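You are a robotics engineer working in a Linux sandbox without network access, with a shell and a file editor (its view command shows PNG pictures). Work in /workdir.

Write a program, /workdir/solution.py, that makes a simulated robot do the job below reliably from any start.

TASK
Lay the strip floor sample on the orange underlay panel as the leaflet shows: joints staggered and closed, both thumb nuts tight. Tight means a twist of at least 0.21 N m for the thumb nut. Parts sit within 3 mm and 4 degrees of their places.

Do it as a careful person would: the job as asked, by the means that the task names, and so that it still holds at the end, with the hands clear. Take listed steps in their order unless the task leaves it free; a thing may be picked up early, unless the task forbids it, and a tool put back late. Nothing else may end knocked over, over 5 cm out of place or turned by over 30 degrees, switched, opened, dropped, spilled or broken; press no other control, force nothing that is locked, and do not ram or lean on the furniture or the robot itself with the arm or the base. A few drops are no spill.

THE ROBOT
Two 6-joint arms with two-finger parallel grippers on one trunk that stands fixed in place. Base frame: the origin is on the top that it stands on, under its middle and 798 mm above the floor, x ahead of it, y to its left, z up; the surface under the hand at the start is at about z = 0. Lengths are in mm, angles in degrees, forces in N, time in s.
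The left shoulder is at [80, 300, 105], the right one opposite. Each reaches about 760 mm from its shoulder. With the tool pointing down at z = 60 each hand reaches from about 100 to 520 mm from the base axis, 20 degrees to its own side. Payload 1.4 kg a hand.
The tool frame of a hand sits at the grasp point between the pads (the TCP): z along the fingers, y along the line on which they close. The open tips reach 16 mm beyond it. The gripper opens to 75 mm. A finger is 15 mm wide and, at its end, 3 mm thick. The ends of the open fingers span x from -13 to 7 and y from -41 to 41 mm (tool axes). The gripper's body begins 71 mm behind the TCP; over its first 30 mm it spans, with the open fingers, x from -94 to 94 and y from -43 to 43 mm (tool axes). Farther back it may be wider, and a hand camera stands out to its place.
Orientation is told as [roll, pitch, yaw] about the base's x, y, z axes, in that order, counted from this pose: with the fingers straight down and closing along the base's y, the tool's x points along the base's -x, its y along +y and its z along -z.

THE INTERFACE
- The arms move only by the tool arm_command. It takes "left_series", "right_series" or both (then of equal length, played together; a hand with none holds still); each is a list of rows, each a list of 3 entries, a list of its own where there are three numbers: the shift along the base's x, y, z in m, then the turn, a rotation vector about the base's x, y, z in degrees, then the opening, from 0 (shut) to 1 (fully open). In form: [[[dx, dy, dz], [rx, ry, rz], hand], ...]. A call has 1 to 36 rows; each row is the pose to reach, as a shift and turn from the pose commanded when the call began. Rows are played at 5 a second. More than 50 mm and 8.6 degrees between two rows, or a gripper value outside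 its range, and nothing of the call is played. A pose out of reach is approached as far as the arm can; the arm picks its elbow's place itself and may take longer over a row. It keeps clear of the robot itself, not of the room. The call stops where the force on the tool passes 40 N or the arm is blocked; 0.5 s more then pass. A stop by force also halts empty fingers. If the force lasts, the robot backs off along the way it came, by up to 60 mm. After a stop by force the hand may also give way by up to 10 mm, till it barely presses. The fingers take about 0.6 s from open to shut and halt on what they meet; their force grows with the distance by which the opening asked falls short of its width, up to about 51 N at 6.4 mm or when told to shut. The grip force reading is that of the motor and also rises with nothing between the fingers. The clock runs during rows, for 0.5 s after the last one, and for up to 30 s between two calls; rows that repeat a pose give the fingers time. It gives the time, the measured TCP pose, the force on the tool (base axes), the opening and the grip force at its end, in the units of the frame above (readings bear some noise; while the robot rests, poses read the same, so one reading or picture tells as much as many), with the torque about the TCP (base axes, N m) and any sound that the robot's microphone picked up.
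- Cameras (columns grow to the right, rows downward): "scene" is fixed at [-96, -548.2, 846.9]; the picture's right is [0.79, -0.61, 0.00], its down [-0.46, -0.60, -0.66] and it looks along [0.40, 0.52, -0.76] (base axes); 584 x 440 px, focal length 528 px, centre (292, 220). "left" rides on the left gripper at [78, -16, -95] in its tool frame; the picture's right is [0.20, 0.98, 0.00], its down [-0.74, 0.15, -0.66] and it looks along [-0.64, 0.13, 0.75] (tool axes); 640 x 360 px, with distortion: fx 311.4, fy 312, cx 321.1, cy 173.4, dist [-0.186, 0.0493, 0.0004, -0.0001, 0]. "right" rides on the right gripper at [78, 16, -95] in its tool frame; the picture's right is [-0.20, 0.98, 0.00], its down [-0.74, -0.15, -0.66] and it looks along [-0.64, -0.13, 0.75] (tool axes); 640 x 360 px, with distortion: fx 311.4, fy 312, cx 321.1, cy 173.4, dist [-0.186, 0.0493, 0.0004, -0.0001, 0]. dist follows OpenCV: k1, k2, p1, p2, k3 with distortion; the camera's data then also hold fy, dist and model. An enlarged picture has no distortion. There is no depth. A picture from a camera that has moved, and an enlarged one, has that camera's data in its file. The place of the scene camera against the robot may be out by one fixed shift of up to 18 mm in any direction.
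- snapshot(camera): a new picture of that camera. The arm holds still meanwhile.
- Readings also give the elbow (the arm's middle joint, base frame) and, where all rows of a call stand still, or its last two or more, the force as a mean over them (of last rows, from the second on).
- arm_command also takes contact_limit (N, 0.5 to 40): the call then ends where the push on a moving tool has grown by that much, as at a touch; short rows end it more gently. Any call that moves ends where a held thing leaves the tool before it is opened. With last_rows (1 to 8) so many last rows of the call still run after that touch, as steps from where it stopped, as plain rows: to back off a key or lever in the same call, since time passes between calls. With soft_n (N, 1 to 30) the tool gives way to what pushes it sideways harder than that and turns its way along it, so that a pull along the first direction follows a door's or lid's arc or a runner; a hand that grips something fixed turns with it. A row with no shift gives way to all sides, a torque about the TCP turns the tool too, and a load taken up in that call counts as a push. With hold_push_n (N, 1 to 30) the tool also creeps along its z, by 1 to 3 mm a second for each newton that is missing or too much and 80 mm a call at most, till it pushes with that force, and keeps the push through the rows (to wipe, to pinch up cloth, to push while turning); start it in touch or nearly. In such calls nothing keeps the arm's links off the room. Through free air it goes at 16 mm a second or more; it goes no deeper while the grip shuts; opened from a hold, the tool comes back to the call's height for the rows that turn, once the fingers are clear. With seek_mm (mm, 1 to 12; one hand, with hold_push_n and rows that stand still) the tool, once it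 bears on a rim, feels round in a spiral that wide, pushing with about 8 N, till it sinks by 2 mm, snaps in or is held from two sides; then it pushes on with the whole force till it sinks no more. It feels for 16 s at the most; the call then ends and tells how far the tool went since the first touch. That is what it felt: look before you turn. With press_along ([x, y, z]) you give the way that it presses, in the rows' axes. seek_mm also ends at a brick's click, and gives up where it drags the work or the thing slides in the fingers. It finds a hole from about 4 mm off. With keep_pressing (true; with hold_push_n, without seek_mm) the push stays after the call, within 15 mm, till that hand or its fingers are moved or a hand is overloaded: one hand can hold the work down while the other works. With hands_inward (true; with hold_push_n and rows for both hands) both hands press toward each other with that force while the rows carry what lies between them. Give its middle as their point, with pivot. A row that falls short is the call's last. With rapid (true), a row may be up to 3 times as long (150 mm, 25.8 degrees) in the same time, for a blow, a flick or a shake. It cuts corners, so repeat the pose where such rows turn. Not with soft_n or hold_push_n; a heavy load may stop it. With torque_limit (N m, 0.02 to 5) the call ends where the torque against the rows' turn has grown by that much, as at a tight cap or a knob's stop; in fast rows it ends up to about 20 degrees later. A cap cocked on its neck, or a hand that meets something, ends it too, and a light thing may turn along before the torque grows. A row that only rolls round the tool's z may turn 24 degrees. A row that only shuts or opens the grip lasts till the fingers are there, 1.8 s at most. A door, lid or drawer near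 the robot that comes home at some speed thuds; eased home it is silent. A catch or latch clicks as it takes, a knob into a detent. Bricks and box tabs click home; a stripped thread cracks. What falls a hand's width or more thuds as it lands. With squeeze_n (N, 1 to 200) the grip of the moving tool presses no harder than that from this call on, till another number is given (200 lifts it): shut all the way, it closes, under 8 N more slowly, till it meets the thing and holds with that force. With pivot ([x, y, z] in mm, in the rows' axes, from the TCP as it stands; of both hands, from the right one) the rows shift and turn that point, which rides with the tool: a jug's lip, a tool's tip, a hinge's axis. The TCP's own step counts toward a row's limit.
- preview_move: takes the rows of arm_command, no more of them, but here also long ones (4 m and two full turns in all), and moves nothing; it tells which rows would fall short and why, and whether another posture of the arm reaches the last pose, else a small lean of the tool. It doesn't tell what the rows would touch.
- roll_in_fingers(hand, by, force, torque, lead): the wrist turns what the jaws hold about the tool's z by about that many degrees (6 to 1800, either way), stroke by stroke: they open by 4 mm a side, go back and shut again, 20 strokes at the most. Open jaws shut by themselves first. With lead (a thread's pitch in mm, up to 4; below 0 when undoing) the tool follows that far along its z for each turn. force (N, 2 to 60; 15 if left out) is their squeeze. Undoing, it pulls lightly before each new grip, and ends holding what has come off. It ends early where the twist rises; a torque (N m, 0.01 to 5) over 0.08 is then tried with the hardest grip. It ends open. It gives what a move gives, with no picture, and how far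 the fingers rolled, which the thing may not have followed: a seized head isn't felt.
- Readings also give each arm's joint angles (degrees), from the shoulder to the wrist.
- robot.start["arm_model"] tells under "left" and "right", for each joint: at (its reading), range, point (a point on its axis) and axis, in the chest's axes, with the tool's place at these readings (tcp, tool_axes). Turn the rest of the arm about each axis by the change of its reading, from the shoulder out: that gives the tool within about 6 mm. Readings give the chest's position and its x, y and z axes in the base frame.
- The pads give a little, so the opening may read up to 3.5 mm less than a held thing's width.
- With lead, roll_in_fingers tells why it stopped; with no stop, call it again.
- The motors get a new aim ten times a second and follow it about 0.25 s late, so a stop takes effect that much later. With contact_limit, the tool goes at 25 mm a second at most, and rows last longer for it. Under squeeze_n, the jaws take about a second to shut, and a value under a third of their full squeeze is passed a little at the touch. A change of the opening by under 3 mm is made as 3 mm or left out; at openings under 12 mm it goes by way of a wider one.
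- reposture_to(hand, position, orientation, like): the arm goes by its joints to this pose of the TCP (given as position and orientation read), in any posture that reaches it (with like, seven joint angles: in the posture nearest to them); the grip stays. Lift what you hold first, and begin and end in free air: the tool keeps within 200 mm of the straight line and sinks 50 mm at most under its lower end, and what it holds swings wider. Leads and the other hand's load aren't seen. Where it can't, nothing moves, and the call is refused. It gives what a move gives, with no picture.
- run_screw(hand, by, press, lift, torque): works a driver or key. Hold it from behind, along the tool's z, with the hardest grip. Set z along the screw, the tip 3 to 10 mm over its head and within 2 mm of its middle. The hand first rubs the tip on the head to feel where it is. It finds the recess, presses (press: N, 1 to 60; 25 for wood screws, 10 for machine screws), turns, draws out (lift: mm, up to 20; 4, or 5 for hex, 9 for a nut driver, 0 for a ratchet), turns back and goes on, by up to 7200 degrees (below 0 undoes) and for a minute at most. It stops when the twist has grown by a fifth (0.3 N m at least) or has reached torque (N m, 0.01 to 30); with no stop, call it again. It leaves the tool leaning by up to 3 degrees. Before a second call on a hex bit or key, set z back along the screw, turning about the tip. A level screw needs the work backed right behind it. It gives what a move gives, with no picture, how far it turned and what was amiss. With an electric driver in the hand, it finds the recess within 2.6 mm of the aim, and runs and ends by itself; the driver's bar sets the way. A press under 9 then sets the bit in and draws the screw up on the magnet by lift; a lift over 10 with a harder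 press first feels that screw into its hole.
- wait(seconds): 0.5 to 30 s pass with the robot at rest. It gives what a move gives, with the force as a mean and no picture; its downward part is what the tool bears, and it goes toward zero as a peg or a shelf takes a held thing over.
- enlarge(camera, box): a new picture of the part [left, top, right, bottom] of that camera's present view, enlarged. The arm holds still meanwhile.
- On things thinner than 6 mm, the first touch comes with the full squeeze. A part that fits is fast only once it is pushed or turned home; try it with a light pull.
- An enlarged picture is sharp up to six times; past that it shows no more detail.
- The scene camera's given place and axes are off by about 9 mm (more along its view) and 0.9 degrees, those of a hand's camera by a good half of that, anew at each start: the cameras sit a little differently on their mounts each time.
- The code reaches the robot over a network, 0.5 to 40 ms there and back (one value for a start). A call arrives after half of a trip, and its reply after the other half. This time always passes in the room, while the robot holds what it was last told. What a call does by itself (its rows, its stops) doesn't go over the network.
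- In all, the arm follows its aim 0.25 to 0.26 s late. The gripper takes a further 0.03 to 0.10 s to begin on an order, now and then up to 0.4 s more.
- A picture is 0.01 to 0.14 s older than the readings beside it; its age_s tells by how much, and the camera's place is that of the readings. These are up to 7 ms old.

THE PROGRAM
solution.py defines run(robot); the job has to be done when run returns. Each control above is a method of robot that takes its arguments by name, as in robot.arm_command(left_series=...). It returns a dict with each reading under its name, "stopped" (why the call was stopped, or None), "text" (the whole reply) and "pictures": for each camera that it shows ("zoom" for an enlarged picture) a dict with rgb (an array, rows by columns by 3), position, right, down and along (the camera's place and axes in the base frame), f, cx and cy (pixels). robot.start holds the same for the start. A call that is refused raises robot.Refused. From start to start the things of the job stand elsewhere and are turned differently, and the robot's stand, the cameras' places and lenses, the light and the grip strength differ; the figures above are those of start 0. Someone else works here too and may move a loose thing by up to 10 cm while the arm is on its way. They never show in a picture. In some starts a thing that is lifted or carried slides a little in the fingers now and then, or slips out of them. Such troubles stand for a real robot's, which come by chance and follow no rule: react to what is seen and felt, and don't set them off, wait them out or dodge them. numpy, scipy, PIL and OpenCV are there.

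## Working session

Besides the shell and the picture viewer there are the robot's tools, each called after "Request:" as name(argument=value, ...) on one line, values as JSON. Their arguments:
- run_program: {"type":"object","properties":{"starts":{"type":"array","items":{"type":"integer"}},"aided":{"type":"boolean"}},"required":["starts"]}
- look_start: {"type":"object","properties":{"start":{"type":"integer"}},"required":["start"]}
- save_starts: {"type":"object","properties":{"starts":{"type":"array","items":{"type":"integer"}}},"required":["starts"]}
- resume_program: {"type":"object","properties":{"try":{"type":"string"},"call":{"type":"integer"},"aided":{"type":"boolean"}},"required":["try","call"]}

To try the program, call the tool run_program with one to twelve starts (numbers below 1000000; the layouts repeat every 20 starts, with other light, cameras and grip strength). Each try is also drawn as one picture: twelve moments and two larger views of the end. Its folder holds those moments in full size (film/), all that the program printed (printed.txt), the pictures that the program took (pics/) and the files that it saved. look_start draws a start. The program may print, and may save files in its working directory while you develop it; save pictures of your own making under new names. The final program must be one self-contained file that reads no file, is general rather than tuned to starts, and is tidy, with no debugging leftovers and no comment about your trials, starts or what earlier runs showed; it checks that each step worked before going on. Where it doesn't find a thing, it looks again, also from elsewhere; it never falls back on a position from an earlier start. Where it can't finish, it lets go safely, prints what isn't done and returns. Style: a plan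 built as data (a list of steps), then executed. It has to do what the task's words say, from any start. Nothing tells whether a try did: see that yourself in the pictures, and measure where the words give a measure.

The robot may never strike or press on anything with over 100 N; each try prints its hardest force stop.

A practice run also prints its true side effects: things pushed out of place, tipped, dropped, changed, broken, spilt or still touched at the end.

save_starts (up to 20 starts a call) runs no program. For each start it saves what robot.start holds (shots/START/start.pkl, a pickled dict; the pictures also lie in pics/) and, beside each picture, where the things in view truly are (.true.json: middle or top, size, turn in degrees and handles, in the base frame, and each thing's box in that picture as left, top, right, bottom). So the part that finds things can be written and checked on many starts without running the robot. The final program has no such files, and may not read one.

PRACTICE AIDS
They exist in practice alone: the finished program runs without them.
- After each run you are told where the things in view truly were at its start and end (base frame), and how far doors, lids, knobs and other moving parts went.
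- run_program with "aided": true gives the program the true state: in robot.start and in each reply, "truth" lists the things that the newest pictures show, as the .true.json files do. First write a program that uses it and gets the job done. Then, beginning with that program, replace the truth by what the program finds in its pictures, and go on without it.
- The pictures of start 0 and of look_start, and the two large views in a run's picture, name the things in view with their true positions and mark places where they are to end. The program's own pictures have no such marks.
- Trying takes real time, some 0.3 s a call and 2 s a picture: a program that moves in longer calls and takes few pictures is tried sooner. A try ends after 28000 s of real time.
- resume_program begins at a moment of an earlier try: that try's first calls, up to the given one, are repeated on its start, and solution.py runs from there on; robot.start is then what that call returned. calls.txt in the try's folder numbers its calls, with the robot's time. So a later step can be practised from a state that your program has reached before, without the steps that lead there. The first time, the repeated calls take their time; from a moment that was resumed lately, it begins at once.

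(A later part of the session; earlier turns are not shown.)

```bash
cd /workdir/dev; export OMP_NUM_THREADS=1 OPENBLAS_NUM_THREADS=1; (python3 dry.py 134 129 -m -q -r > /tmp/a.txt 2>&1 & python3 dry.py 41 61 -m -q -r > /tmp/b.txt 2>&1; wait); cat /tmp/a.txt /tmp/b.txt | cut -c1-250
```

```text
panel [407. -49.] -90 moved [('long strip', 386.0, 247.0, 18.0, -98), ('short strip', 331.0, -241.0, 18.0, -90)]
layout 134
      q [-81.  68.  56. -11.  86.  67.] [ 301. -201.   75.] room3 -7.0 gap -1.0 [(75, -122, -7), (90, -107, 8), (105, -92, 23), (125, -72, 43), (150, -47, 68), (180, -744, 98), (215, -729, 133)]
      q [55. -8. 88. 62.  0. 67.] [222. 612. 267.] room3 178.0 gap 453.0 [(267, 178, 178), (282, 193, 193), (297, 208, 208), (317, 228, 228), (342, 253, 253), (372, 256, 256), (407, 237, 258)]
   FAIL skirting the left arm can't get out of the way [([350.0, -120.0, 75.0], -90)]
      q [-81.  68.  56. -11.  86.  67.] [ 301. -201.   75.] room3 -7.0 gap -1.0 [(75, -122, -7), (90, -107, 8), (105, -92, 23), (125, -72, 43), (150, -47, 68), (180, -744, 98), (215, -729, 133)]
      q [55. -8. 88. 62.  0. 67.] [222. 612. 267.] room3 178.0 gap 453.0 [(267, 178, 178), (282, 193, 193), (297, 208, 208), (317, 228, 228), (342, 253, 253), (372, 256, 256), (407, 237, 258)]
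   FAIL threshold bar the left arm can't get out of the way [([394.0, -366.0, 17.0], 0)]
      q [-81.  68.  56. -11.  86.  67.] [ 301. -201.   75.] room3 -7.0 gap -1.0 [(75, -122, -7), (90, -107, 8), (105, -92, 23), (125, -72, 43), (150, -47, 68), (180, -744, 98), (215, -729, 133)]
      q [55. -8. 88. 62.  0. 67.] [222. 612. 267.] room3 178.0 gap 453.0 [(267, 178, 178), (282, 193, 193), (297, 208, 208), (317, 228, 228), (342, 253, 253), (372, 256, 256), (407, 237, 258)]
   FAIL left thumb nut the left arm can't get out of the way [([607.0, 194.0, 8.0], 0), ([549.0, -441.0, 8.0], 90)]
      q [-81.  68.  56. -11.  86.  67.] [ 301. -201.   75.] room3 -7.0 gap -1.0 [(75, -122, -7), (90, -107, 8), (105, -92, 23), (125, -72, 43), (150, -47, 68), (180, -744, 98), (215, -729, 133)]
      q [  5.  52.  55.  44. -38. -43.] [611. 223.  74.] room3 34.0 gap 494.0 [(74, 29, 29), (89, 44, 44), (104, 59, 59), (124, 79, 79), (149, 104, 104), (179, 133, 138), (214, 168, 174)]
      q [-81.  68.  56. -11.  86.  67.] [ 301. -201.   75.] room3 -7.0 gap -1.0 [(75, -122, -7), (90, -107, 8), (105, -92, 23), (125, -72, 43), (150, -47, 68), (180, -744, 98), (215, -729, 133)]
      q [  9.  57.  51.  58. -43. -69.] [595. 237.  65.] room3 26.0 gap 499.0 [(65, 26, 26), (80, 41, 41), (95, 56, 56), (115, 76, 76), (140, 100, 100), (170, 129, 129), (205, 161, 161)]
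      q [-81.  68.  56. -11.  86.  67.] [ 301. -201.   75.] room3 -7.0 gap -1.0 [(75, -122, -7), (90, -107, 8), (105, -92, 23), (125, -72, 43), (150, -47, 68), (180, -744, 98), (215, -729, 133)]
      q [  1.  49.  54.  66. -18. -80.] [567. 216.  59.] room3 28.0 gap 489.0 [(59, 28, 28), (74, 43, 43), (89, 58, 58), (109, 78, 78), (134, 102, 102), (164, 130, 130), (199, 161, 161)]
      q [-81.  68.  56. -11.  86.  67.] [ 301. -201.   75.] room3 -7.0 gap -1.0 [(75, -122, -7), (90, -107, 8), (105, -92, 23), (125, -72, 43), (150, -47, 68), (180, -744, 98), (215, -729, 133)]
      q [  9.  55.  56.  52. -44. -79.] [603. 240.  64.] room3 27.0 gap 500.0 [(64, 27, 27), (79, 42, 42), (94, 57, 57), (114, 77, 77), (139, 102, 102), (169, 131, 131), (204, 163, 163)]
      q [-81.  68.  56. -11.  86.  67.] [ 301. -201.   75.] room3 -7.0 gap -1.0 [(75, -122, -7), (90, -107, 8), (105, -92, 23), (125, -72, 43), (150, -47, 68), (180, -744, 98), (215, -729, 133)]
      q [ -0.  43.  60.  50. -15. -67.] [596. 213.  93.] room3 53.0 gap 487.0 [(93, 53, 53), (108, 68, 68), (123, 83, 83), (143, 103, 103), (168, 128, 128), (198, 150, 156), (233, 181, 190)]
      q [-81.  68.  56. -11.  86.  67.] [ 301. -201.   75.] room3 -7.0 gap -1.0 [(75, -122, -7), (90, -107, 8), (105, -92, 23), (125, -72, 43), (150, -47, 68), (180, -744, 98), (215, -729, 133)]
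      q [ -1.  50.  51.  70. -13. -90.] [567. 213.  62.] room3 33.0 gap 487.0 [(62, 33, 33), (77, 48, 48), (92, 63, 63), (112, 82, 82), (137, 105, 105), (167, 133, 133), (202, 166, 166)]
      q [-81.  68.  56. -11.  86.  67.] [ 301. -201.   75.] room3 -7.0 gap -1.0 [(75, -122, -7), (90, -107, 8), (105, -92, 23), (125, -72, 43), (150, -47, 68), (180, -744, 98), (215, -729, 133)]
      q [  4.  36.  63.  56. -25. -75.] [569. 226. 146.] room3 107.0 gap 491.0 [(146, 107, 107), (161, 122, 122), (176, 137, 137), (196, 157, 157), (221, 182, 182), (251, 210, 210), (286, 242, 242)]
      q [-81.  68.  56. -11.  86.  67.] [ 301. -201.   75.] room3 -7.0 gap -1.0 [(75, -122, -7), (90, -107, 8), (105, -92, 23), (125, -72, 43), (150, -47, 68), (180, -744, 98), (215, -729, 133)]
      q [  5.  39.  67.  52. -29. -69.] [566. 229. 104.] room3 65.0 gap 492.0 [(104, 65, 65), (119, 80, 80), (134, 95, 95), (154, 115, 115), (179, 140, 140), (209, 170, 170), (244, 202, 202)]
      q [-81.  68.  56. -11.  86.  67.] [ 301. -201.   75.] room3 -7.0 gap -1.0 [(75, -122, -7), (90, -107, 8), (105, -92, 23), (125, -72, 43), (150, -47, 68), (180, -744, 98), (215, -729, 133)]
      q [  2.  37.  67.  51. -22. -55.] [563. 223. 109.] room3 68.0 gap 489.0 [(109, 68, 68), (123, 83, 83), (139, 98, 98), (159, 118, 118), (184, 143, 143), (214, 172, 172), (249, 205, 205)]
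      q [-81.  68.  56. -11.  86.  67.] [ 301. -201.   75.] room3 -7.0 gap -1.0 [(75, -122, -7), (90, -107, 8), (105, -92, 23), (125, -72, 43), (150, -47, 68), (180, -744, 98), (215, -729, 133)]
      q [ 10.  42.  64.  56. -38. -49.] [554. 256. 106.] room3 64.0 gap 498.0 [(106, 64, 64), (121, 79, 79), (136, 94, 94), (156, 114, 114), (181, 139, 139), (211, 169, 169), (246, 202, 202)]
      q [-81.  68.  56. -11.  86.  67.] [ 301. -201.   75.] room3 -7.0 gap -1.0 [(75, -122, -7), (90, -107, 8), (105, -92, 23), (125, -72, 43), (150, -47, 68), (180, -744, 98), (215, -729, 133)]
      q [ 10.  41.  76.  37. -52. -84.] [578. 232. 116.] room3 72.0 gap 498.0 [(116, 72, 72), (131, 87, 87), (146, 102, 102), (166, 122, 122), (191, 147, 147), (221, 177, 177), (256, 212, 212)]
      q [-81.  68.  56. -11.  86.  67.] [ 301. -201.   75.] room3 -7.0 gap -1.0 [(75, -122, -7), (90, -107, 8), (105, -92, 23), (125, -72, 43), (150, -47, 68), (180, -744, 98), (215, -729, 133)]
      q [ -2.  47.  44.  69. -20. -48.] [563. 195. 126.] room3 87.0 gap 485.0 [(126, 87, 87), (141, 102, 102), (156, 117, 117), (176, 136, 136), (201, 159, 159), (231, 188, 188), (266, 222, 222)]
      q [-81.  68.  56. -11.  86.  67.] [ 301. -201.   75.] room3 -7.0 gap -1.0 [(75, -122, -7), (90, -107, 8), (105, -92, 23), (125, -72, 43), (150, -47, 68), (180, -744, 98), (215, -729, 133)]
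      q [ 12.  39.  57.  72. -38. -62.] [532. 265. 159.] room3 121.0 gap 499.0 [(159, 121, 121), (174, 136, 136), (189, 151, 151), (209, 170, 170), (234, 194, 194), (264, 221, 221), (299, 255, 255)]
      q [-81.  68.  56. -11.  86.  67.] [ 301. -201.   75.] room3 -7.0 gap -1.0 [(75, -122, -7), (90, -107, 8), (105, -92, 23), (125, -72, 43), (150, -47, 68), (180, -744, 98), (215, -729, 133)]
      q [ 14.  31.  71.  74. -43. -71.] [488. 259. 172.] room3 138.0 gap 498.0 [(172, 138, 138), (187, 153, 153), (202, 168, 168), (222, 186, 186), (247, 210, 210), (277, 236, 236), (312, 270, 270)]
      q [-81.  68.  56. -11.  86.  67.] [ 301. -201.   75.] room3 -7.0 gap -1.0 [(75, -122, -7), (90, -107, 8), (105, -92, 23), (125, -72, 43), (150, -47, 68), (180, -744, 98), (215, -729, 133)]
      q [ -4.  26.  74.  51. -26. -84.] [535. 156. 175.] room3 136.0 gap 473.0 [(175, 136, 136), (190, 151, 151), (205, 166, 166), (225, 186, 186), (250, 211, 211), (280, 240, 240), (315, 272, 272)]
      q [-81.  68.  56. -11.  86.  67.] [ 301. -201.   75.] room3 -7.0 gap -1.0 [(75, -122, -7), (90, -107, 8), (105, -92, 23), (125, -72, 43), (150, -47, 68), (180, -744, 98), (215, -729, 133)]
      q [ 15.  27.  79.  48. -46. -87.] [542. 273. 186.] room3 147.0 gap 497.0 [(186, 147, 147), (201, 162, 162), (216, 177, 177), (236, 197, 197), (261, 222, 222), (291, 252, 252), (326, 284, 284)]
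      q [-81.  68.  56. -11.  86.  67.] [ 301. -201.   75.] room3 -7.0 gap -1.0 [(75, -122, -7), (90, -107, 8), (105, -92, 23), (125, -72, 43), (150, -47, 68), (180, -744, 98), (215, -729, 133)]
      q [ -1.  29.  69.  60. -29. -57.] [507. 177. 164.] room3 124.0 gap 480.0 [(164, 124, 124), (179, 139, 139), (194, 154, 154), (214, 174, 174), (239, 199, 199), (269, 227, 227), (304, 260, 260)]
      q [-81.  68.  56. -11.  86.  67.] [ 301. -201.   75.] room3 -7.0 gap -1.0 [(75, -122, -7), (90, -107, 8), (105, -92, 23), (125, -72, 43), (150, -47, 68), (180, -744, 98), (215, -729, 133)]
      q [  9.  14.  98.  28. -37. -91.] [527. 237. 187.] room3 144.0 gap 485.0 [(187, 144, 144), (202, 159, 159), (217, 174, 174), (237, 194, 194), (262, 219, 219), (292, 249, 249), (327, 284, 284)]
   FAIL right thumb nut the left camera can't get a view [([607.0, 194.0, 8.0], 0)]
   calls 235 pics 52 t 602 cpu 36
panel [381. -72.] -86 moved [('long strip', 207.0, 148.0, 18.0, 115), ('short strip', 253.0, -273.0, 18.0, 118), ('short strip', 632.0, -419.0, 9.0, -90)]
layout 129
   move short strip None inf True
   FAIL row 4, left strip the short strip had to be drawn nearer []
   move skirting left 39.8 True
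   move skirting left 39.8 True
   FAIL skirting the way is out of the left arm's reach [([455.0, 30.0, 75.0], 30)]
   calls 454 pics 78 t 1214 cpu 25
panel [352. -92.] -92 moved [('long strip', 336.0, 125.0, 18.0, -99), ('long strip', 201.0, 100.0, 18.0, -115), ('short strip', 128.0, -370.0, 15.0, 53)]
layout 41
   move short strip None inf True
   FAIL row 4, left strip no grip reaches the short strip [([128.0, -370.0, 15.0], 53)]
   calls 456 pics 81 t 1200 cpu 23
panel [340. -95.] -89 moved [('long strip', 213.0, 156.0, 18.0, -96), ('short strip', 637.0, -381.0, 9.0, 128), ('thumb nut', 427.0, -422.0, 16.0, 0)]
layout 61
   move short strip None inf True
   FAIL row 4, left strip no way to push the short strip [([637.0, -381.0, 9.0], 128)]
   calls 473 pics 82 t 1224 cpu 24
```

```bash
cd /workdir; ls; wc -l src/*.py; ls runs | tail -20; cat dev/hooks.py
```

```text
build.py
dev
pics
runs
shots
solution.py
src
src_bak1
src_bak2
src_bak3
src_bak4
start0
tab.py
   122 src/s1_geom.py
   165 src/s2_shapes.py
   316 src/s3_vision.py
   272 src/s4_arm.py
   454 src/s5_cell.py
   274 src/s6_find.py
   271 src/s7_grips.py
   347 src/s8_skills.py
   317 src/s9_job.py
  2538 total
022_start125
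023_start209
023_start214
023_start216
023_start217
023_start218
023_start219
024_start219
024_start300
024_start301
024_start302
024_start303
024_start304
024_start305
024_start306
024_start307
024_start308
024_start310
024_start312
025_start0
import pickle,time,os,numpy as np,cv2
np.set_printoptions(precision=2,suppress=True,linewidth=200)
G={};MOT=[];LOG=[];N=[0];T0=time.process_time()
def attach(g):
    G['g']=g;survey=g['survey']
    g['survey']=lambda cell: resume(cell) or survey(cell)
class Proxy:
    def __init__(s,robot): s.r=robot;s.start=robot.start;s.n=0;s.last=robot.start;s.clock=robot.start.get('clock',0);s.truth=robot.start.get('truth');ROBOT[0]=s
    def __getattr__(s,name):
        f=getattr(s.r,name)
        if not callable(f) or name=='Refused': return f
        def call(**k):
            s.n+=1;s.last=f(**k);s.clock=s.last.get('clock',s.clock)
            if s.last.get('pictures'): s.truth=s.last.get('truth')
            return s.last
        return call
def pack(t): return t and (t.shape.name,t.pose)
def checkpoint(cell,tag,**more):
    r=ROBOT[0]
    if 'clock' not in r.last: r.wait(seconds=0.5)
    more.setdefault('left',G.get('left'));G['left']=more['left']
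    save(f'ck_{r.n:04d}.pkl',dict(more,n=r.n,clock=r.clock,pictures=r.start['pictures'],fix=[pack(t) for t in (cell.panel,cell.board,cell.leaflet)],parts=[pack(t) for t in cell.parts],laid=[pack(t) for t in cell.laid],
        arms=[dict(errors=a.errors,drift=a.drift,aim=a.aim,command=a.command,opening=a.opening,grip_width=a.grip_width,load=pack(a.load),calibrated=a.calibrated) for a in cell.arms]))
    say('CHECKPOINT call',r.n,tag,'t',r.clock)
def resume(cell):
    import glob,re
    r=ROBOT[0];g=G['g']
    if r.start['clock']<5: return False
    n=re.search(r'start(\d+)',os.getcwd()).group(1)
    C=[pickle.load(open(f,'rb')) for f in sorted(glob.glob(f'/workdir/runs/*_start{n}*/ck_*.pkl'))]
    c=min(C[::-1],key=lambda c:round(abs(c['clock']-r.start['clock']),1));G['ck']=c
    say('RESUME',c['n'],c['clock'],r.start['clock'])
    S={s.name:s for s in (g['PANEL'],g['BOARD'],g['LEAFLET'],*g['STOCK'])};un=lambda t: t and g['Thing'](S[t[0]],t[1])
    r.start=dict(r.start,pictures=c['pictures']);r.n=c['n']
    cell.panel,cell.board,cell.leaflet=map(un,c['fix']);cell.parts=list(map(un,c['parts']));cell.laid=list(map(un,c['laid']));cell.sure=True
    for a,d in zip(cell.arms,c['arms']): a.command=a.read_pose(d['aim']);a.__dict__.update(d);a.load=un(d['load'])
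    return True
def trim(plan):
    if 'ck' in G: del plan[:len(plan)-G['ck']['left']]
    if G.get('plan'): plan[:]=G['plan'](plan)
def motion(arm,batch,options):
    r=arm.reply
    MOT.append(dict(arm=arm.name,rows=batch,q=arm.q,force=r.get(arm.name+'_wrist_force'),torque=r.get(arm.name+'_torque'),opt=options,stopped=r['stopped'],clock=r['clock'],load=arm.load is not None,width=arm.width))
    if r['stopped']: say('   STOP',arm.name,r['clock'],r['stopped'])
def say(*a):
    with open('log.txt','a') as f: print(*a,file=f)
def cpu(): return round(time.process_time()-T0,1)
def save(name,obj): pickle.dump(obj,open(name,'wb'))
def draw(view,things,scale=1,cover=True,colour=(0,255,0),others=()):
    g=G['g'];im=cv2.resize(view.rgb[:,:,::-1],None,fx=scale,fy=scale,interpolation=cv2.INTER_CUBIC)
    if cover:
        c,_=cv2.findContours(cv2.resize(view.covered,None,fx=scale,fy=scale,interpolation=cv2.INTER_NEAREST),cv2.RETR_LIST,cv2.CHAIN_APPROX_SIMPLE);cv2.drawContours(im,c,-1,(255,255,0),1)
    for t in things:
        i,_=g['visible_edges'](t,view,[o for o in list(things)+list(others) if o is not t])
        if not len(i): continue
        sh=t.shape;A,B=[view.pixels(g['apply'](t.pose,sh.points[i]+sh.steps[i]*f)) for f in(-.25,.25)]
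        for a,b in zip(A,B): cv2.line(im,tuple((((a+.5)*scale-.5)*16).astype(int)),tuple((((b+.5)*scale-.5)*16).astype(int)),colour,1,cv2.LINE_AA,4)
    return im
ROBOT=[None]
def note(tag,cell,thing,views,*more):
    N[0]+=1
    say(f'[{N[0]}] {tag} {thing.shape.name} s{thing.score:.2f} e{np.round(getattr(thing,"ends",0),2)} n{getattr(thing,"seen",0)}',*more,'t',max(a.reply['clock'] for a in cell.arms))
    cv2.imwrite(f'n{N[0]:03d}_{tag}.jpg',draw(views[-1],[thing],1.5,others=[t for t in cell.things() if t.shape is not thing.shape]),[1,85])

NAMES={'long strip':'long floor strip','short strip':'short floor strip','skirting':'skirting board'}
def truth(cell,shape=None):
    g=G['g'];r=ROBOT[0]
    if r is None or 'truth' not in r.r.start: return
    if shape is None or not r.last.get('pictures'): r.snapshot(camera='scene' if shape is None else min(cell.arms,key=lambda a:g['norm'](a.pose[:3,3]-cell.panel.centre)).name)
    T=r.last.get('truth') or r.truth
    if not T: return
    T=T['things'] if isinstance(T,dict) else T
    p=[t for t in T if t['name']=='underlay panel']
    if not p: return
    P=g['inv'](g['flat'](*p[0]['centre'][:2],9,p[0]['yaw']))
    for t in T:
        c=g['apply'](P,t['centre'])
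        if abs(c[:2]).max()<130 and t['name'] not in('underlay panel','blue work board') and (shape is None or t['name']==NAMES.get(shape.name,shape.name)):
            say('TRUE',t['name'],c.round(1),t['yaw']-p[0]['yaw'],t['tilt'],{k:v for k,v in t.items() if k not in('name','centre','size','yaw','tilt','box','foot_top_z')} or '','panel',p[0]['centre'][:2],p[0]['yaw'])
def finish(cell):
    save('mot.pkl',MOT);print('cpu',cpu())
    for a in cell.arms:
        if not a.load: cell.park(a)
    truth(cell)
def late(): return ROBOT[0] is not None and ROBOT[0].clock>2300
```

```bash
cd /workdir; cat src/s1*.py src/s2*.py
```

```text
"""Lays the strip floor sample: eight strips, the skirting, the threshold bar and two thumb nuts.

The hand cameras find the panel, which then serves as the target that calibrates both arms.
Every part is found by fitting its edges to pictures, is measured again in the hand, and is
looked at once more where it ends. Lengths are in mm and angles in degrees; a pose is a 4 x 4
matrix, and most functions take whole arrays of poses.
"""
import collections
import contextlib
import itertools

import cv2
import numpy as np
from scipy.optimize import linprog
from scipy.spatial.transform import Rotation


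class Trouble(Exception):
    """A step did not work; it may be tried again."""


# ---------------------------------------------------------------- poses

RAD = np.pi / 180
X, Y, Z = 0, 1, 2


def spin(axis, angle):
    """The turn about one coordinate axis."""
    angle = np.asarray(angle, float) * RAD
    i, j = (axis + 1) % 3, (axis + 2) % 3
    pose = np.zeros(angle.shape + (4, 4))
    pose[..., axis, axis] = pose[..., 3, 3] = 1
    pose[..., i, i] = pose[..., j, j] = np.cos(angle)
    pose[..., j, i] = np.sin(angle)
    pose[..., i, j] = -pose[..., j, i]
    return pose


def shift(x=0, y=0, z=0):
    place = np.stack(np.broadcast_arrays(x, y, z), -1)
    pose = np.tile(np.eye(4), place.shape[:-1] + (1, 1))
    pose[..., :3, 3] = place
    return pose


def twist(step):
    """The pose for a shift and a rotation vector, six numbers in all."""
    step = np.array(step, float)
    pose = shift(step[..., 0], step[..., 1], step[..., 2])
    turn = Rotation.from_rotvec(step[..., 3:].reshape(-1, 3) * RAD).as_matrix()
    pose[..., :3, :3] = turn.reshape(step.shape[:-1] + (3, 3))
    return pose


def untwist(pose):
    turn = Rotation.from_matrix(pose[..., :3, :3].reshape(-1, 3, 3)).as_rotvec() / RAD
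    return np.concatenate([pose[..., :3, 3], turn.reshape(pose.shape[:-2] + (3,))], -1)


def inv(pose):
    back = np.zeros_like(pose)
    back[..., :3, :3] = np.swapaxes(pose[..., :3, :3], -1, -2)
    back[..., :3, 3:] = -back[..., :3, :3] @ pose[..., :3, 3:]
    back[..., 3, 3] = 1
    return back


def apply(pose, points):
    """A point or a list of points, carried by each pose."""
    points = np.asarray(points, float)
    origin = pose[..., :3, 3] if points.ndim == 1 else pose[..., None, :3, 3]
    return points @ np.swapaxes(pose[..., :3, :3], -1, -2) + origin


def flat(x, y, z, yaw):
    """A level pose."""
    return shift(x, y, z) @ spin(Z, yaw)


def yaw_of(pose):
    return np.arctan2(pose[..., 1, 0], pose[..., 0, 0]) / RAD


def tilt_of(pose):
    return np.arccos(np.clip(pose[..., 2, 2], -1, 1)) / RAD


def levelled(pose, z):
    return flat(pose[0, 3], pose[1, 3], z, yaw_of(pose))


def norm(vectors):
    return np.linalg.norm(vectors, axis=-1)


def unit(vectors):
    return vectors / np.maximum(norm(vectors), 1e-9)[..., None]


def between(start, end):
    """The shift and the turn, both in the outer axes, that lead from one pose to another."""
    step = untwist(end @ inv(start))
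    step[..., :3] = end[..., :3, 3] - start[..., :3, 3]
    return step


def stepped(pose, step):
    """The pose after a shift and a turn about its own origin, both in the outer axes."""
    step = np.asarray(step, float)
    after = twist(step) @ pose
    after[..., :3, 3] = pose[..., :3, 3] + step[..., :3]
    return after


def grid(*axes):
    """All combinations of the given values, one column for each list."""
    return np.stack(np.meshgrid(*axes, indexing="ij"), -1).reshape(-1, len(axes)).astype(float)


def spaced(low, high, gap):
    return np.linspace(low, high, int(np.ceil(abs(high - low) / gap)) + 1)
# ---------------------------------------------------------------- the things of the job
# The panel's frame lies under its middle, with y toward its wall. A part's frame lies under its
# middle too, with the same axes as the panel once the part is laid.

BOARD_TOP = 9.0
UNDERLAY, RAIL_TOP, WALL_TOP, STUD_TOP, DOWEL_TOP = 22.2, 30.5, 40.6, 50.0, 54.0
RAIL_X, WALL_Y = 121.0, 105.6
STUD_X, STUD_Y, DOWEL_X, DOWEL_Y = 90.0, -100.7, 80.0, 114.4
STRIP_HEIGHT, ROW_PITCH, NUT_HEIGHT = 18.0, 45.0, 14.0


class Shape:
    """A rigid model: points on edges for fitting, faces that hide, and boxes to keep clear of."""

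    def __init__(self, name, gap):
        self.name, self.gap = name, gap
        self.edges, self.faces, self.boxes = [], [], []

    def edge(self, start, end, normal, other_normal, outline_only=False):
        self.edges.append((start, end, normal, other_normal, outline_only))

    def prism(self, profile, low, high, axis=X, round_=False, ends=(True, True), skip=()):
        """An anticlockwise profile drawn out along an axis; skip lists corners that don't show."""
        def place(point, along):
            return np.roll([along, point[0], point[1]], axis).astype(float)

        profile = np.array(profile, float)
        sides = np.roll(profile, -1, 0) - profile
        normals = [place(unit(np.array([side[1], -side[0]])), 0) for side in sides]
        forward = place((0, 0), 1)
        for i, (corner, side) in enumerate(zip(profile, sides)):
            if i not in skip:
                self.edge(place(corner, low), place(corner, high), normals[i - 1], normals[i], round_)
            for shown, along, normal in zip(ends, (low, high), (-forward, forward)):
                if shown:
                    self.edge(place(corner, along), place(corner + side, along), normals[i], normal)
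            self.faces.append((place(corner, low), place(side, 0), forward * (high - low)))
        return self

    def rod(self, x, y, radius, low, high, sides=12, **options):
        angles = (np.arange(sides) + 0.5) * 2 * np.pi / sides
        profile = np.c_[x + radius * np.cos(angles), y + radius * np.sin(angles)]
        return self.prism(profile, low, high, Z, True, **options)

    def ring(self, x, y, radius, z, sides=12):
        """The rim of a hole or of a pin's end."""
        angles = np.arange(sides + 1) * 2 * np.pi / sides
        points = np.c_[x + radius * np.cos(angles), y + radius * np.sin(angles), np.full(sides + 1, z)]
        for start, end in zip(points, points[1:]):
            self.edge(start, end, (0, 0, 1), (0, 0, 1))
        return self

    def box(self, xs, ys, zs):
        self.boxes.append(grid(xs, ys, zs))
        return self

    def done(self):
        start, end, first, second, outline_only = (np.array(column) for column in zip(*self.edges))
        counts = np.maximum(1, np.round(norm(end - start) / self.gap)).astype(int)
        edge = np.repeat(np.arange(len(counts)), counts)
        share = np.concatenate([(np.arange(count) + 0.5) / count for count in counts])
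        self.points = start[edge] + (end - start)[edge] * share[:, None]
        self.steps = ((end - start) / counts[:, None])[edge]
        self.normals = np.stack([first[edge], second[edge]]).astype(float)
        self.outline_only = outline_only[edge]
        self.faces = np.array(self.faces)
        corners = np.concatenate(self.boxes)
        self.low, self.high = corners.min(0), corners.max(0)
        self.corners = grid(*zip(self.low, self.high))
        self.centre = (self.low + self.high) / 2
        self.radius = norm(self.high - self.centre)
        return self


def panel_shape():
    shape = Shape("panel", 7)
    x, y = 131.0, 127.5
    shape.prism([(-y, 0), (y, 0), (y, UNDERLAY), (-y, UNDERLAY)], -x, x)
    shape.edges = [edge for edge in shape.edges if min(edge[0][Z], edge[1][Z]) < 1]
    shape.edge((-RAIL_X, -y, UNDERLAY), (RAIL_X, -y, UNDERLAY), (0, 0, 1), (0, -1, 0))
    shape.edge((-RAIL_X, -y, 18), (RAIL_X, -y, 18), (0, -1, 0), (0, -1, 0))
    shape.prism([(WALL_Y, UNDERLAY), (y, UNDERLAY), (y, WALL_TOP), (WALL_Y, WALL_TOP)], -x, x, skip=[1])
    shape.edges = [edge for edge in shape.edges
                   if not (edge[0][Z] == edge[1][Z] == UNDERLAY and edge[0][X] == edge[1][X])]
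    shape.box((-x, x), (-y, y), (0, UNDERLAY)).box((-x, x), (WALL_Y, y), (0, WALL_TOP))
    for side in (-1, 1):
        a, b = sorted((side * (RAIL_X + 0.3), side * x))
        shape.prism([(UNDERLAY, a), (RAIL_TOP, a), (RAIL_TOP, b), (UNDERLAY, b)], -y, WALL_Y, Y,
                    ends=(True, False), skip=[3 if side > 0 else 0])
        shape.box((a, b), (-y, y), (0, RAIL_TOP))
        for px, py, radius, foot, top in ((side * STUD_X, STUD_Y, 4, STUD_TOP - 11, STUD_TOP),
                                          (side * DOWEL_X, DOWEL_Y, 3, WALL_TOP, DOWEL_TOP)):
            shape.rod(px, py, radius, foot, top - 1.4, ends=(False, False)).ring(px, py, radius - 1.2, top, 8)
            shape.box((px - radius, px + radius), (py - radius, py + radius), (0, top))
    return shape.done()


def strip_shape(name, length):
    x = length / 2
    profile = [(-20, 0), (25, 0), (25, 5.8), (19, 5.8), (19, 12.2), (25, 12.2), (25, 18), (-20, 18),
               (-20, 11.6), (-25, 11.3), (-25, 6.7), (-20, 6.4)]
    shape = Shape(name, 6).prism(profile, -x, x)
    return shape.box((-x, x), (-20, 25), (0, 18)).box((-x, x), (-25, -20), (6.4, 11.6)).done()


def skirting_shape():
    profile = [(-11, 0), (11, 0), (11, 50), (3, 50), (-1, 44), (-8, 41), (-11, 36.2)]
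    return Shape("skirting", 7).prism(profile, -120, 120).box((-120, 120), (-11, 11), (0, 50)).done()


def threshold_shape():
    profile = [(-24.5, 0), (19, 0), (19, 12.8), (24.5, 12.8), (24.5, 18), (-14.2, 18), (-24.5, 10.2)]
    shape = Shape("threshold bar", 7).prism(profile, -120, 120)
    shape.ring(-STUD_X, 0, 4.75, 18).ring(STUD_X, 0, 4.75, 18)
    return shape.box((-120, 120), (-24.5, 24.5), (0, 18)).done()


def nut_shape():
    shape = Shape("thumb nut", 4).rod(0, 0, 14.8, 5, NUT_HEIGHT, 24).rod(0, 0, 8, 0, 5, 16, ends=(True, False))
    return shape.ring(0, 0, 4.25, NUT_HEIGHT).box((-15, 15), (-15, 15), (0, NUT_HEIGHT)).done()


def stud_shape():
    """The end of a stud that stands out of the threshold bar, with its frame on top."""
    shape = Shape("stud", 2).rod(0, 0, 4, -9.5, -1.3, 16, ends=(False, False)).ring(0, 0, 2.9, 0)
    return shape.ring(0, 0, 4.75, -9.8, 16).box((-4, 4), (-4, 4), (-10, 0)).done()


def board_shape():
    profile = [(-190, 0), (190, 0), (190, BOARD_TOP), (-190, BOARD_TOP)]
    shape = Shape("board", 14).prism(profile, -380, 380, skip=[0, 1])
    return shape.box((-380, 380), (-190, 190), (0, BOARD_TOP)).done()


def leaflet_shape():
    """The leaflet in its own plane: the frame lies on its lower edge, with y up along its face."""
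    shape = Shape("leaflet", 12).prism([(0, -1), (288, -1), (288, 0), (0, 0)], -210, 210, skip=[0, 1])
    return shape.box((-210, 210), (0, 288), (-1, 0)).done()


PANEL, BOARD, LEAFLET = panel_shape(), board_shape(), leaflet_shape()
LONG, SHORT = strip_shape("long strip", 145), strip_shape("short strip", 95)
SKIRTING, THRESHOLD, NUT, STUD = skirting_shape(), threshold_shape(), nut_shape(), stud_shape()
LEAFLET_SLOPE = 67.0


class Thing:
    """A shape at a pose, with how well the pictures bore that pose out."""

    def __init__(self, shape, pose, score=0.0):
        self.shape, self.pose, self.score = shape, pose, score

    @property
    def centre(self):
        return apply(self.pose, self.shape.centre)

    @property
    def corners(self):
        return apply(self.pose, self.shape.corners)

    @property
    def faces(self):
        faces = self.shape.faces @ self.pose[:3, :3].T
        faces[:, 0] += self.pose[:3, 3]
        return faces
```

```bash
cd /workdir; cat src/s3*.py
```

```text
# ---------------------------------------------------------------- pictures and edge fitting

FEATURES = np.array([[1 / 3, 0.8, -0.8], [1 / 3, 0.0, 1.6], [1 / 3, -0.8, -0.8]], np.float32)


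class View:
    """A picture with its camera's pose and the part of it that the fingers cover."""

    def __init__(self, picture, pose):
        self.rgb = np.ascontiguousarray(picture["rgb"], np.uint8)
        self.focal = np.array([picture["f"], picture.get("fy") or picture["f"]], float)
        self.middle = np.array([picture["cx"], picture["cy"]], float) - 0.5
        self.bend = np.array(picture.get("dist", np.zeros(5)), float)
        self.size = np.array(self.rgb.shape[1::-1])
        self.pose = pose
        self.covered = np.zeros(self.rgb.shape[:2], np.uint8)

    @property
    def eye(self):
        return self.pose[:3, 3]

    def lens(self, local):
        """The pixels of points that are given in the camera's frame."""
        flat_ = np.clip(local[..., :2] / np.maximum(local[..., 2:], 1), -1.7, 1.7)
        r2 = (flat_ ** 2).sum(-1, keepdims=True)
        k1, k2, p1, p2, k3 = self.bend
        skew = 2 * flat_[..., :1] * flat_[..., 1:] * (p1, p2) + (r2 + 2 * flat_ ** 2) * (p2, p1)
        return (flat_ * (1 + r2 * (k1 + r2 * (k2 + r2 * k3))) + skew) * self.focal + self.middle

    def pixels(self, points):
        return self.lens(apply(inv(self.pose), points))

    def cover(self, hulls, margin):
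        """Marks what convex bodies, given in the camera's frame, hide."""
        self.covered[:] = 0
        for hull in (hull for hull in hulls if hull[:, Z].max() > 20):
            outline = cv2.convexHull(np.round(self.lens(hull)).astype(np.int32))
            cv2.fillConvexPoly(self.covered, outline, 1)
            cv2.polylines(self.covered, [outline], True, 1, max(1, int(2 * margin * self.focal[0] / 110)))

    def shows(self, pixels):
        inside = ((pixels > 3) & (pixels < self.size - 4)).all(-1)
        at = np.clip(pixels, 0, self.size - 1).astype(int)
        return inside & (self.covered[at[..., 1], at[..., 0]] == 0)

    def colours(self, pixels):
        """The colours at a two-dimensional array of pixels."""
        return cv2.remap(self.rgb, pixels.astype(np.float32), None, cv2.INTER_LINEAR,
                         borderMode=cv2.BORDER_REPLICATE).astype(np.float32)


def hidden(eye, points, faces):
    """Which points lie behind one of the parallelograms (corner, side, side)."""
    corner, u, v = faces[:, 0], faces[:, 1], faces[:, 2]
    normal = np.cross(u, v)
    area = (normal ** 2).sum(1, keepdims=True)
    rays, offset = points - eye, eye - corner
    share = -(offset * normal).sum(1) / (rays @ normal.T + 1e-9)
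    hit = (share > 0) & (share < 1 - 0.6 / norm(rays)[:, None])
    for axis in (np.cross(v, normal) / area, np.cross(normal, u) / area):
        along = (offset * axis).sum(1) + share * (rays @ axis.T)
        hit &= (along > 0) & (along < 1)
    return hit.any(1)


def visible_edges(thing, view, others):
    """The numbers of the thing's edge points that the view shows, and which are on its outline."""
    shape = thing.shape
    facing = (unit(apply(inv(thing.pose), view.eye) - shape.points) * shape.normals).sum(-1)
    outline = (facing[0] > 0) != (facing[1] > 0)
    points = apply(thing.pose, shape.points)
    shown = np.where(shape.outline_only, outline, facing.max(0) > 0.02) & view.shows(view.pixels(points))
    index = np.flatnonzero(shown)
    if len(index):
        ray = thing.centre - view.eye
        faces = [thing.faces]
        for other in others:
            to_other = other.centre - view.eye
            nearest_on_ray = ray * np.clip(to_other @ ray / (ray @ ray), 0, 1)
            if norm(to_other - nearest_on_ray) < other.shape.radius + shape.radius:
                faces.append(other.faces)
        index = index[~hidden(view.eye, points[index], np.concatenate(faces))]
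    return index, outline[index]


class Probe:
    """Short lines across a thing's visible edges, and the edges that the pictures have on them.

    Offsets along a line count in its own unit, a little over a pixel. The rows of slope tell how
    far each edge moves along its line for a twist of the thing in its own frame.
    """

    def __init__(self, thing, views, others):
        self.lines = []
        columns = [(np.zeros((0, 6)), np.zeros(0), np.zeros(0, int), np.zeros(0, int))]
        for number, view in enumerate(views):
            index, outline = visible_edges(thing, view, others)
            local, to_camera = thing.shape.points[index], inv(view.pose) @ thing.pose
            pixels = view.lens(apply(to_camera, local))
            moves = np.stack([view.lens(apply(to_camera, local + axis * 0.01)) - pixels
                              for axis in np.eye(3)], -1) * 100
            along = (moves @ thing.shape.steps[index][..., None])[..., 0]
            size = np.hypot(1, 0.25 * view.focal[0] / apply(to_camera, local)[:, Z])[:, None]
            across = unit(along)[:, ::-1] * (1, -1)
            pull = (across[:, None] @ moves)[:, 0] / size
            keep = norm(along) > 0.8
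            if keep.any():
                self.lines.append((view, pixels[keep], along[keep], (across * size)[keep]))
                columns.append((np.c_[pull, np.cross(local, pull) * RAD][keep], np.where(outline, 1, 0.7)[keep],
                                index[keep], np.full(keep.sum(), number)))
        self.slope, self.weight, self.index, self.view = (np.concatenate(part) for part in zip(*columns))

    def read(self, reach):
        """Finds the peaks of contrast within that reach: their offsets and their strengths, 0 to 1."""
        offsets = np.arange(-reach - 1.5, reach + 1.6, 0.5)[:, None]
        colours = np.concatenate([
            sum(view.colours((pixels + along * share)[:, None] + across[:, None] * offsets)
                for share in (-0.36, -0.12, 0.12, 0.36))
            for view, pixels, along, across in self.lines]) / 4
        self.dazzled = colours[:, np.abs(offsets[:, 0]) <= 2].min((1, 2)) > 228
        profiles = colours @ FEATURES
        brightness = (profiles[:, 4:, 0] + profiles[:, :-4, 0]) / 2 + 25
        contrast = norm(profiles[:, 4:] - profiles[:, :-4])
        before, here, after = contrast[:, :-2], contrast[:, 1:-1], contrast[:, 2:]
        nudge = np.clip((before - after) / np.minimum(2 * (before + after - 2 * here), -1e-6), -0.5, 0.5)
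        level = (here / brightness[:, 1:-1]) ** 2
        self.reach = reach
        self.offset = offsets[3:-3, 0] + nudge / 2
        self.strength = np.where((here >= before) & (here > after), level / (level + 0.06 ** 2), 0)
        return self

    def match(self, width, moved=0):
        """For each line the best peak near the model's edge: its offset and its worth."""
        worth = self.strength * np.exp(-((self.offset - np.reshape(moved, (-1, 1))) / width) ** 2 / 2)
        best = np.arange(len(worth)), worth.argmax(1)
        return self.offset[best], worth[best]

    def search(self, spread, effort):
        """The twist, likely under that covariance, that lays the most edges on peaks."""
        random = np.random.default_rng(0)
        root = np.linalg.cholesky(spread)
        slope = (self.slope @ root).astype(np.float32)
        count, length = self.strength.shape
        stiffness = slope.T @ slope / count
        best = None
        for width, trials in ((3, 1500), (2, 600), (1.2, 400), (0.8, 300)):
            trials = int(trials * effort)
            reward = np.zeros((count, length), np.float32)
            for lag in range(-int(width * 4), int(width * 4) + 1):
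                reward = np.maximum(reward, np.roll(self.strength, lag, 1) * np.exp(-(lag / 2 / width) ** 2 / 2))
            reward = (reward - reward.mean(1, keepdims=True)) * self.weight[:, None]
            reward[:, [0, -1]] = 0
            for share in (1, 0.7, 0.4):
                if best is None:
                    tried = np.r_[np.zeros((1, 6)), random.standard_normal((2 * trials, 6)) * 0.9]
                else:
                    jump = np.linalg.cholesky(np.linalg.inv(stiffness / (width * share) ** 2 + 4 * np.eye(6)))
                    parents = best[(random.random(trials) ** 2 * len(best)).astype(int)]
                    tried = np.r_[best, parents + random.standard_normal((trials, 6)) @ jump.T]
                at = np.clip((tried.astype(np.float32) @ slope.T + self.reach) * 2 + 0.5, 0, length - 1)
                total = reward.ravel()[at.astype(np.int32) + np.arange(count, dtype=np.int32) * length].sum(1)
                best = tried[np.argsort((tried ** 2).sum(1) - total)[:int(12 * width)]]
        return root @ best[0]


def fit(thing, views, spread, others=(), effort=1.0):
    """Moves the thing onto the edges in the views, and scores the match from 0 to 1.

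    spread holds the standard deviations, or the covariance, of its pose in its own frame. The
    thing also gets the scores of its two ends, and what the pictures alone tell of its pose, as
    an information matrix.
    """
    spread = np.array(spread, float)
    spread = np.diag(spread ** 2) if spread.ndim == 1 else spread
    others = [other for other in others if other is not thing]
    start, prior, wide = thing.pose, np.linalg.inv(spread), spread
    thing.score, thing.ends, thing.seen, thing.information = 0.0, [0.0], 0, np.zeros((6, 6))
    for stage in ("wide", "narrow", "fine", "final"):
        probe = Probe(thing, views, others)
        if len(probe.slope) < 12:
            return thing
        reach = 3 * np.percentile(np.sqrt((probe.slope @ wide * probe.slope).sum(1)), 80)
        if stage == "wide" or (stage == "narrow" and reach > 4):
            reach = int(np.clip(reach, 5, 45 if stage == "wide" else 9))
            step, wide = probe.read(reach).search(wide, effort), wide * 0.1
        else:
            probe.read(4)
            so_far, step = untwist(inv(start) @ thing.pose), np.zeros(6)
            for width in (1.4, 1.0, 0.8) if stage != "final" else (0.8, 0.7):
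                offset, worth = probe.match(width, probe.slope @ step)
                weight = worth / 0.7 ** 2
                thing.information = probe.slope.T @ (probe.slope * weight[:, None])
                step = np.linalg.solve(thing.information + prior, probe.slope.T @ (weight * offset) - prior @ so_far)
        thing.pose = thing.pose @ twist(step)
    worth = probe.match(0.9, probe.slope @ step)[1]
    weight = np.where(probe.dazzled, 0.1, probe.weight)
    thing.score, thing.seen = np.average(worth, weights=weight), len(worth)
    along = thing.shape.points[probe.index, X] / thing.shape.high[X]
    thing.ends = [(worth[end] @ weight[end] + 1) / (weight[end].sum() + 3) for end in (along < -0.98, along > 0.98)]
    return thing


def level_spread(pose, across, up, tilt, yaw):
    """The covariance, in a thing's own frame, for deviations that are given in the table's axes."""
    axes = np.kron(np.eye(2), pose[:3, :3])
    return axes.T @ np.diag(np.array([across, across, up, tilt, tilt, yaw], float) ** 2) @ axes


def best_views(thing, views, count):
    """The views that show the thing best."""
    def worth(view):
        ray = view.eye - thing.centre
        shown = view.shows(view.pixels(apply(thing.pose, thing.shape.points[::5]))).mean()
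        return shown * view.focal[0] * np.sqrt(max(ray[Z], 0) / norm(ray)) / norm(ray)

    ranked = sorted(((worth(view), number) for number, view in enumerate(views)), reverse=True)
    return [views[number] for value, number in ranked[:count] if value > 0.08]


class Overhead:
    """A part of the table as a raster, on which views are drawn as if seen from straight above."""

    def __init__(self, low, high, cell):
        self.low, self.cell = np.array(low[:2], float), cell
        self.xs, self.ys = np.meshgrid(np.arange(low[0], high[0], cell), np.arange(low[1], high[1], cell))

    def points(self, z):
        return np.stack([self.xs, self.ys, np.full(self.xs.shape, z)], -1)

    def picture(self, view, z):
        """The view's colours on the plane at that height, and where it shows that plane."""
        pixels = view.pixels(self.points(z))
        return view.colours(pixels), view.shows(pixels)

    def layers(self, views, z):
        """For each view the window of the raster that it sees steeply, its colours and their weights."""
        for view in views:
            height = view.eye[Z] - z
            low = np.maximum((view.eye[:2] - 1.2 * height - self.low) / self.cell, 0).astype(int)
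            high = np.maximum((view.eye[:2] + 1.2 * height - self.low) / self.cell, 0).astype(int)
            window = np.s_[low[1]:high[1], low[0]:high[0]]
            points = self.points(z)[window]
            if min(points.shape) >= 3:
                pixels, distance = view.pixels(points), norm(points - view.eye)
                shown = cv2.erode(view.shows(pixels).astype(np.uint8), np.ones((3, 3)))
                yield window, view.colours(pixels), shown * (height / distance) ** 3 * np.minimum(400 / distance, 1.3) ** 2

    def blend(self, views, z, feature):
        """The mean of a feature of red, green and blue on the plane at that height; nan where nothing shows it."""
        total, weights = np.zeros(self.xs.shape), np.zeros(self.xs.shape)
        for window, colours, weight in self.layers(views, z):
            total[window] += weight * feature(*np.moveaxis(colours + 5, -1, 0))
            weights[window] += weight
        return total / np.where(weights > 0.02, weights, np.nan)

    def edges(self, views, heights):
        """The edges on which the views agree at one of the heights, as strength times exp(2i angle)."""
        best = np.zeros(self.xs.shape, complex)
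        for z in heights:
            total, weights = np.zeros(self.xs.shape, complex), np.full(self.xs.shape, 0.25)
            for window, colours, weight in self.layers(views, z):
                features = colours @ FEATURES
                slopes = cv2.Sobel(features, -1, 1, 0) + 1j * cv2.Sobel(features, -1, 0, 1)
                tensor = (slopes ** 2).sum(-1) / (4 * features[..., 0] + 100) ** 2
                total[window] += weight * tensor / (np.abs(tensor) + 0.15 ** 2)
                weights[window] += weight
            best = np.where(np.abs(total / weights) > np.abs(best), total / weights, best)
        return best

    def under(self, thing, margin):
        """The cells under a level thing."""
        local = np.abs(apply(inv(thing.pose), self.points(0)) - thing.shape.centre)[..., :2]
        return (local < (thing.shape.high - thing.shape.centre)[:2] + margin).all(-1)

    def stamp(self, size, yaw, margin=4):
        """For the cells round the middle of a rectangle, how far they lie beyond its ends and its sides."""
        reach = int((np.hypot(*size) / 2 + margin) / self.cell)
        steps = np.arange(-reach, reach + 1) * self.cell
        local = apply(spin(Z, -yaw), np.stack([*np.meshgrid(steps, steps), np.zeros((len(steps),) * 2)], -1))
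        return np.abs(local[..., X]) - size[0] / 2, np.abs(local[..., Y]) - size[1] / 2

    def mean(self, values, weights):
        return cv2.filter2D(values.astype(np.float32), -1, (weights / weights.sum()).astype(np.float32),
                            borderType=cv2.BORDER_CONSTANT)

    def filled(self, merit, size, yaw):
        """The mean merit within a rectangle round each cell."""
        return self.mean(merit, np.clip(0.5 - np.maximum(*self.stamp(size, yaw)) / self.cell, 0, 1))

    def stands_out(self, values, size, yaw, gap):
        """How far the values within a rectangle round each cell exceed those beyond a gap round it."""
        beyond, known = np.maximum(*self.stamp(size, yaw, gap + 10)), ~np.isnan(values)
        inner, outer = (self.mean(np.nan_to_num(values), zone) / np.maximum(self.mean(known, zone), 1e-3)
                        for zone in (beyond < 0, (beyond > gap) & (beyond < gap + 10)))
        return (inner - outer) * (self.mean(known, beyond < gap + 10) > 0.7)

    def outlined(self, edges, size, yaw):
        """How well the edges draw a rectangle round each cell."""
        ends, sides = self.stamp(size, yaw)
        across = (edges * np.exp(-2j * yaw * RAD)).real
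        return (0.4 * self.mean(across, np.exp(-(ends / 1.8) ** 2) * (sides < 0))
                - 0.6 * self.mean(across, np.exp(-(sides / 2.2) ** 2) * (ends < 0)))

    def peaks(self, rating, yaws, count=1, allowed=True, apart=(22, 22)):
        """The best places and yaws by a rating that gives a map for each yaw: rows of merit, x, y, yaw."""
        best, turned = np.full(self.xs.shape, -9.0), np.zeros(self.xs.shape)
        for yaw in yaws:
            merit = np.where(allowed, rating(yaw), -9)
            turned, best = np.where(merit > best, yaw, turned), np.maximum(best, merit)
        found = []
        for _ in range(count):
            at = np.unravel_index(best.argmax(), best.shape)
            found.append((best[at], self.xs[at], self.ys[at], turned[at]))
            local = apply(inv(flat(self.xs[at], self.ys[at], 0, turned[at])), self.points(0))
            best[norm(local[..., :2] / apart) < 1] = -9
        return found
```

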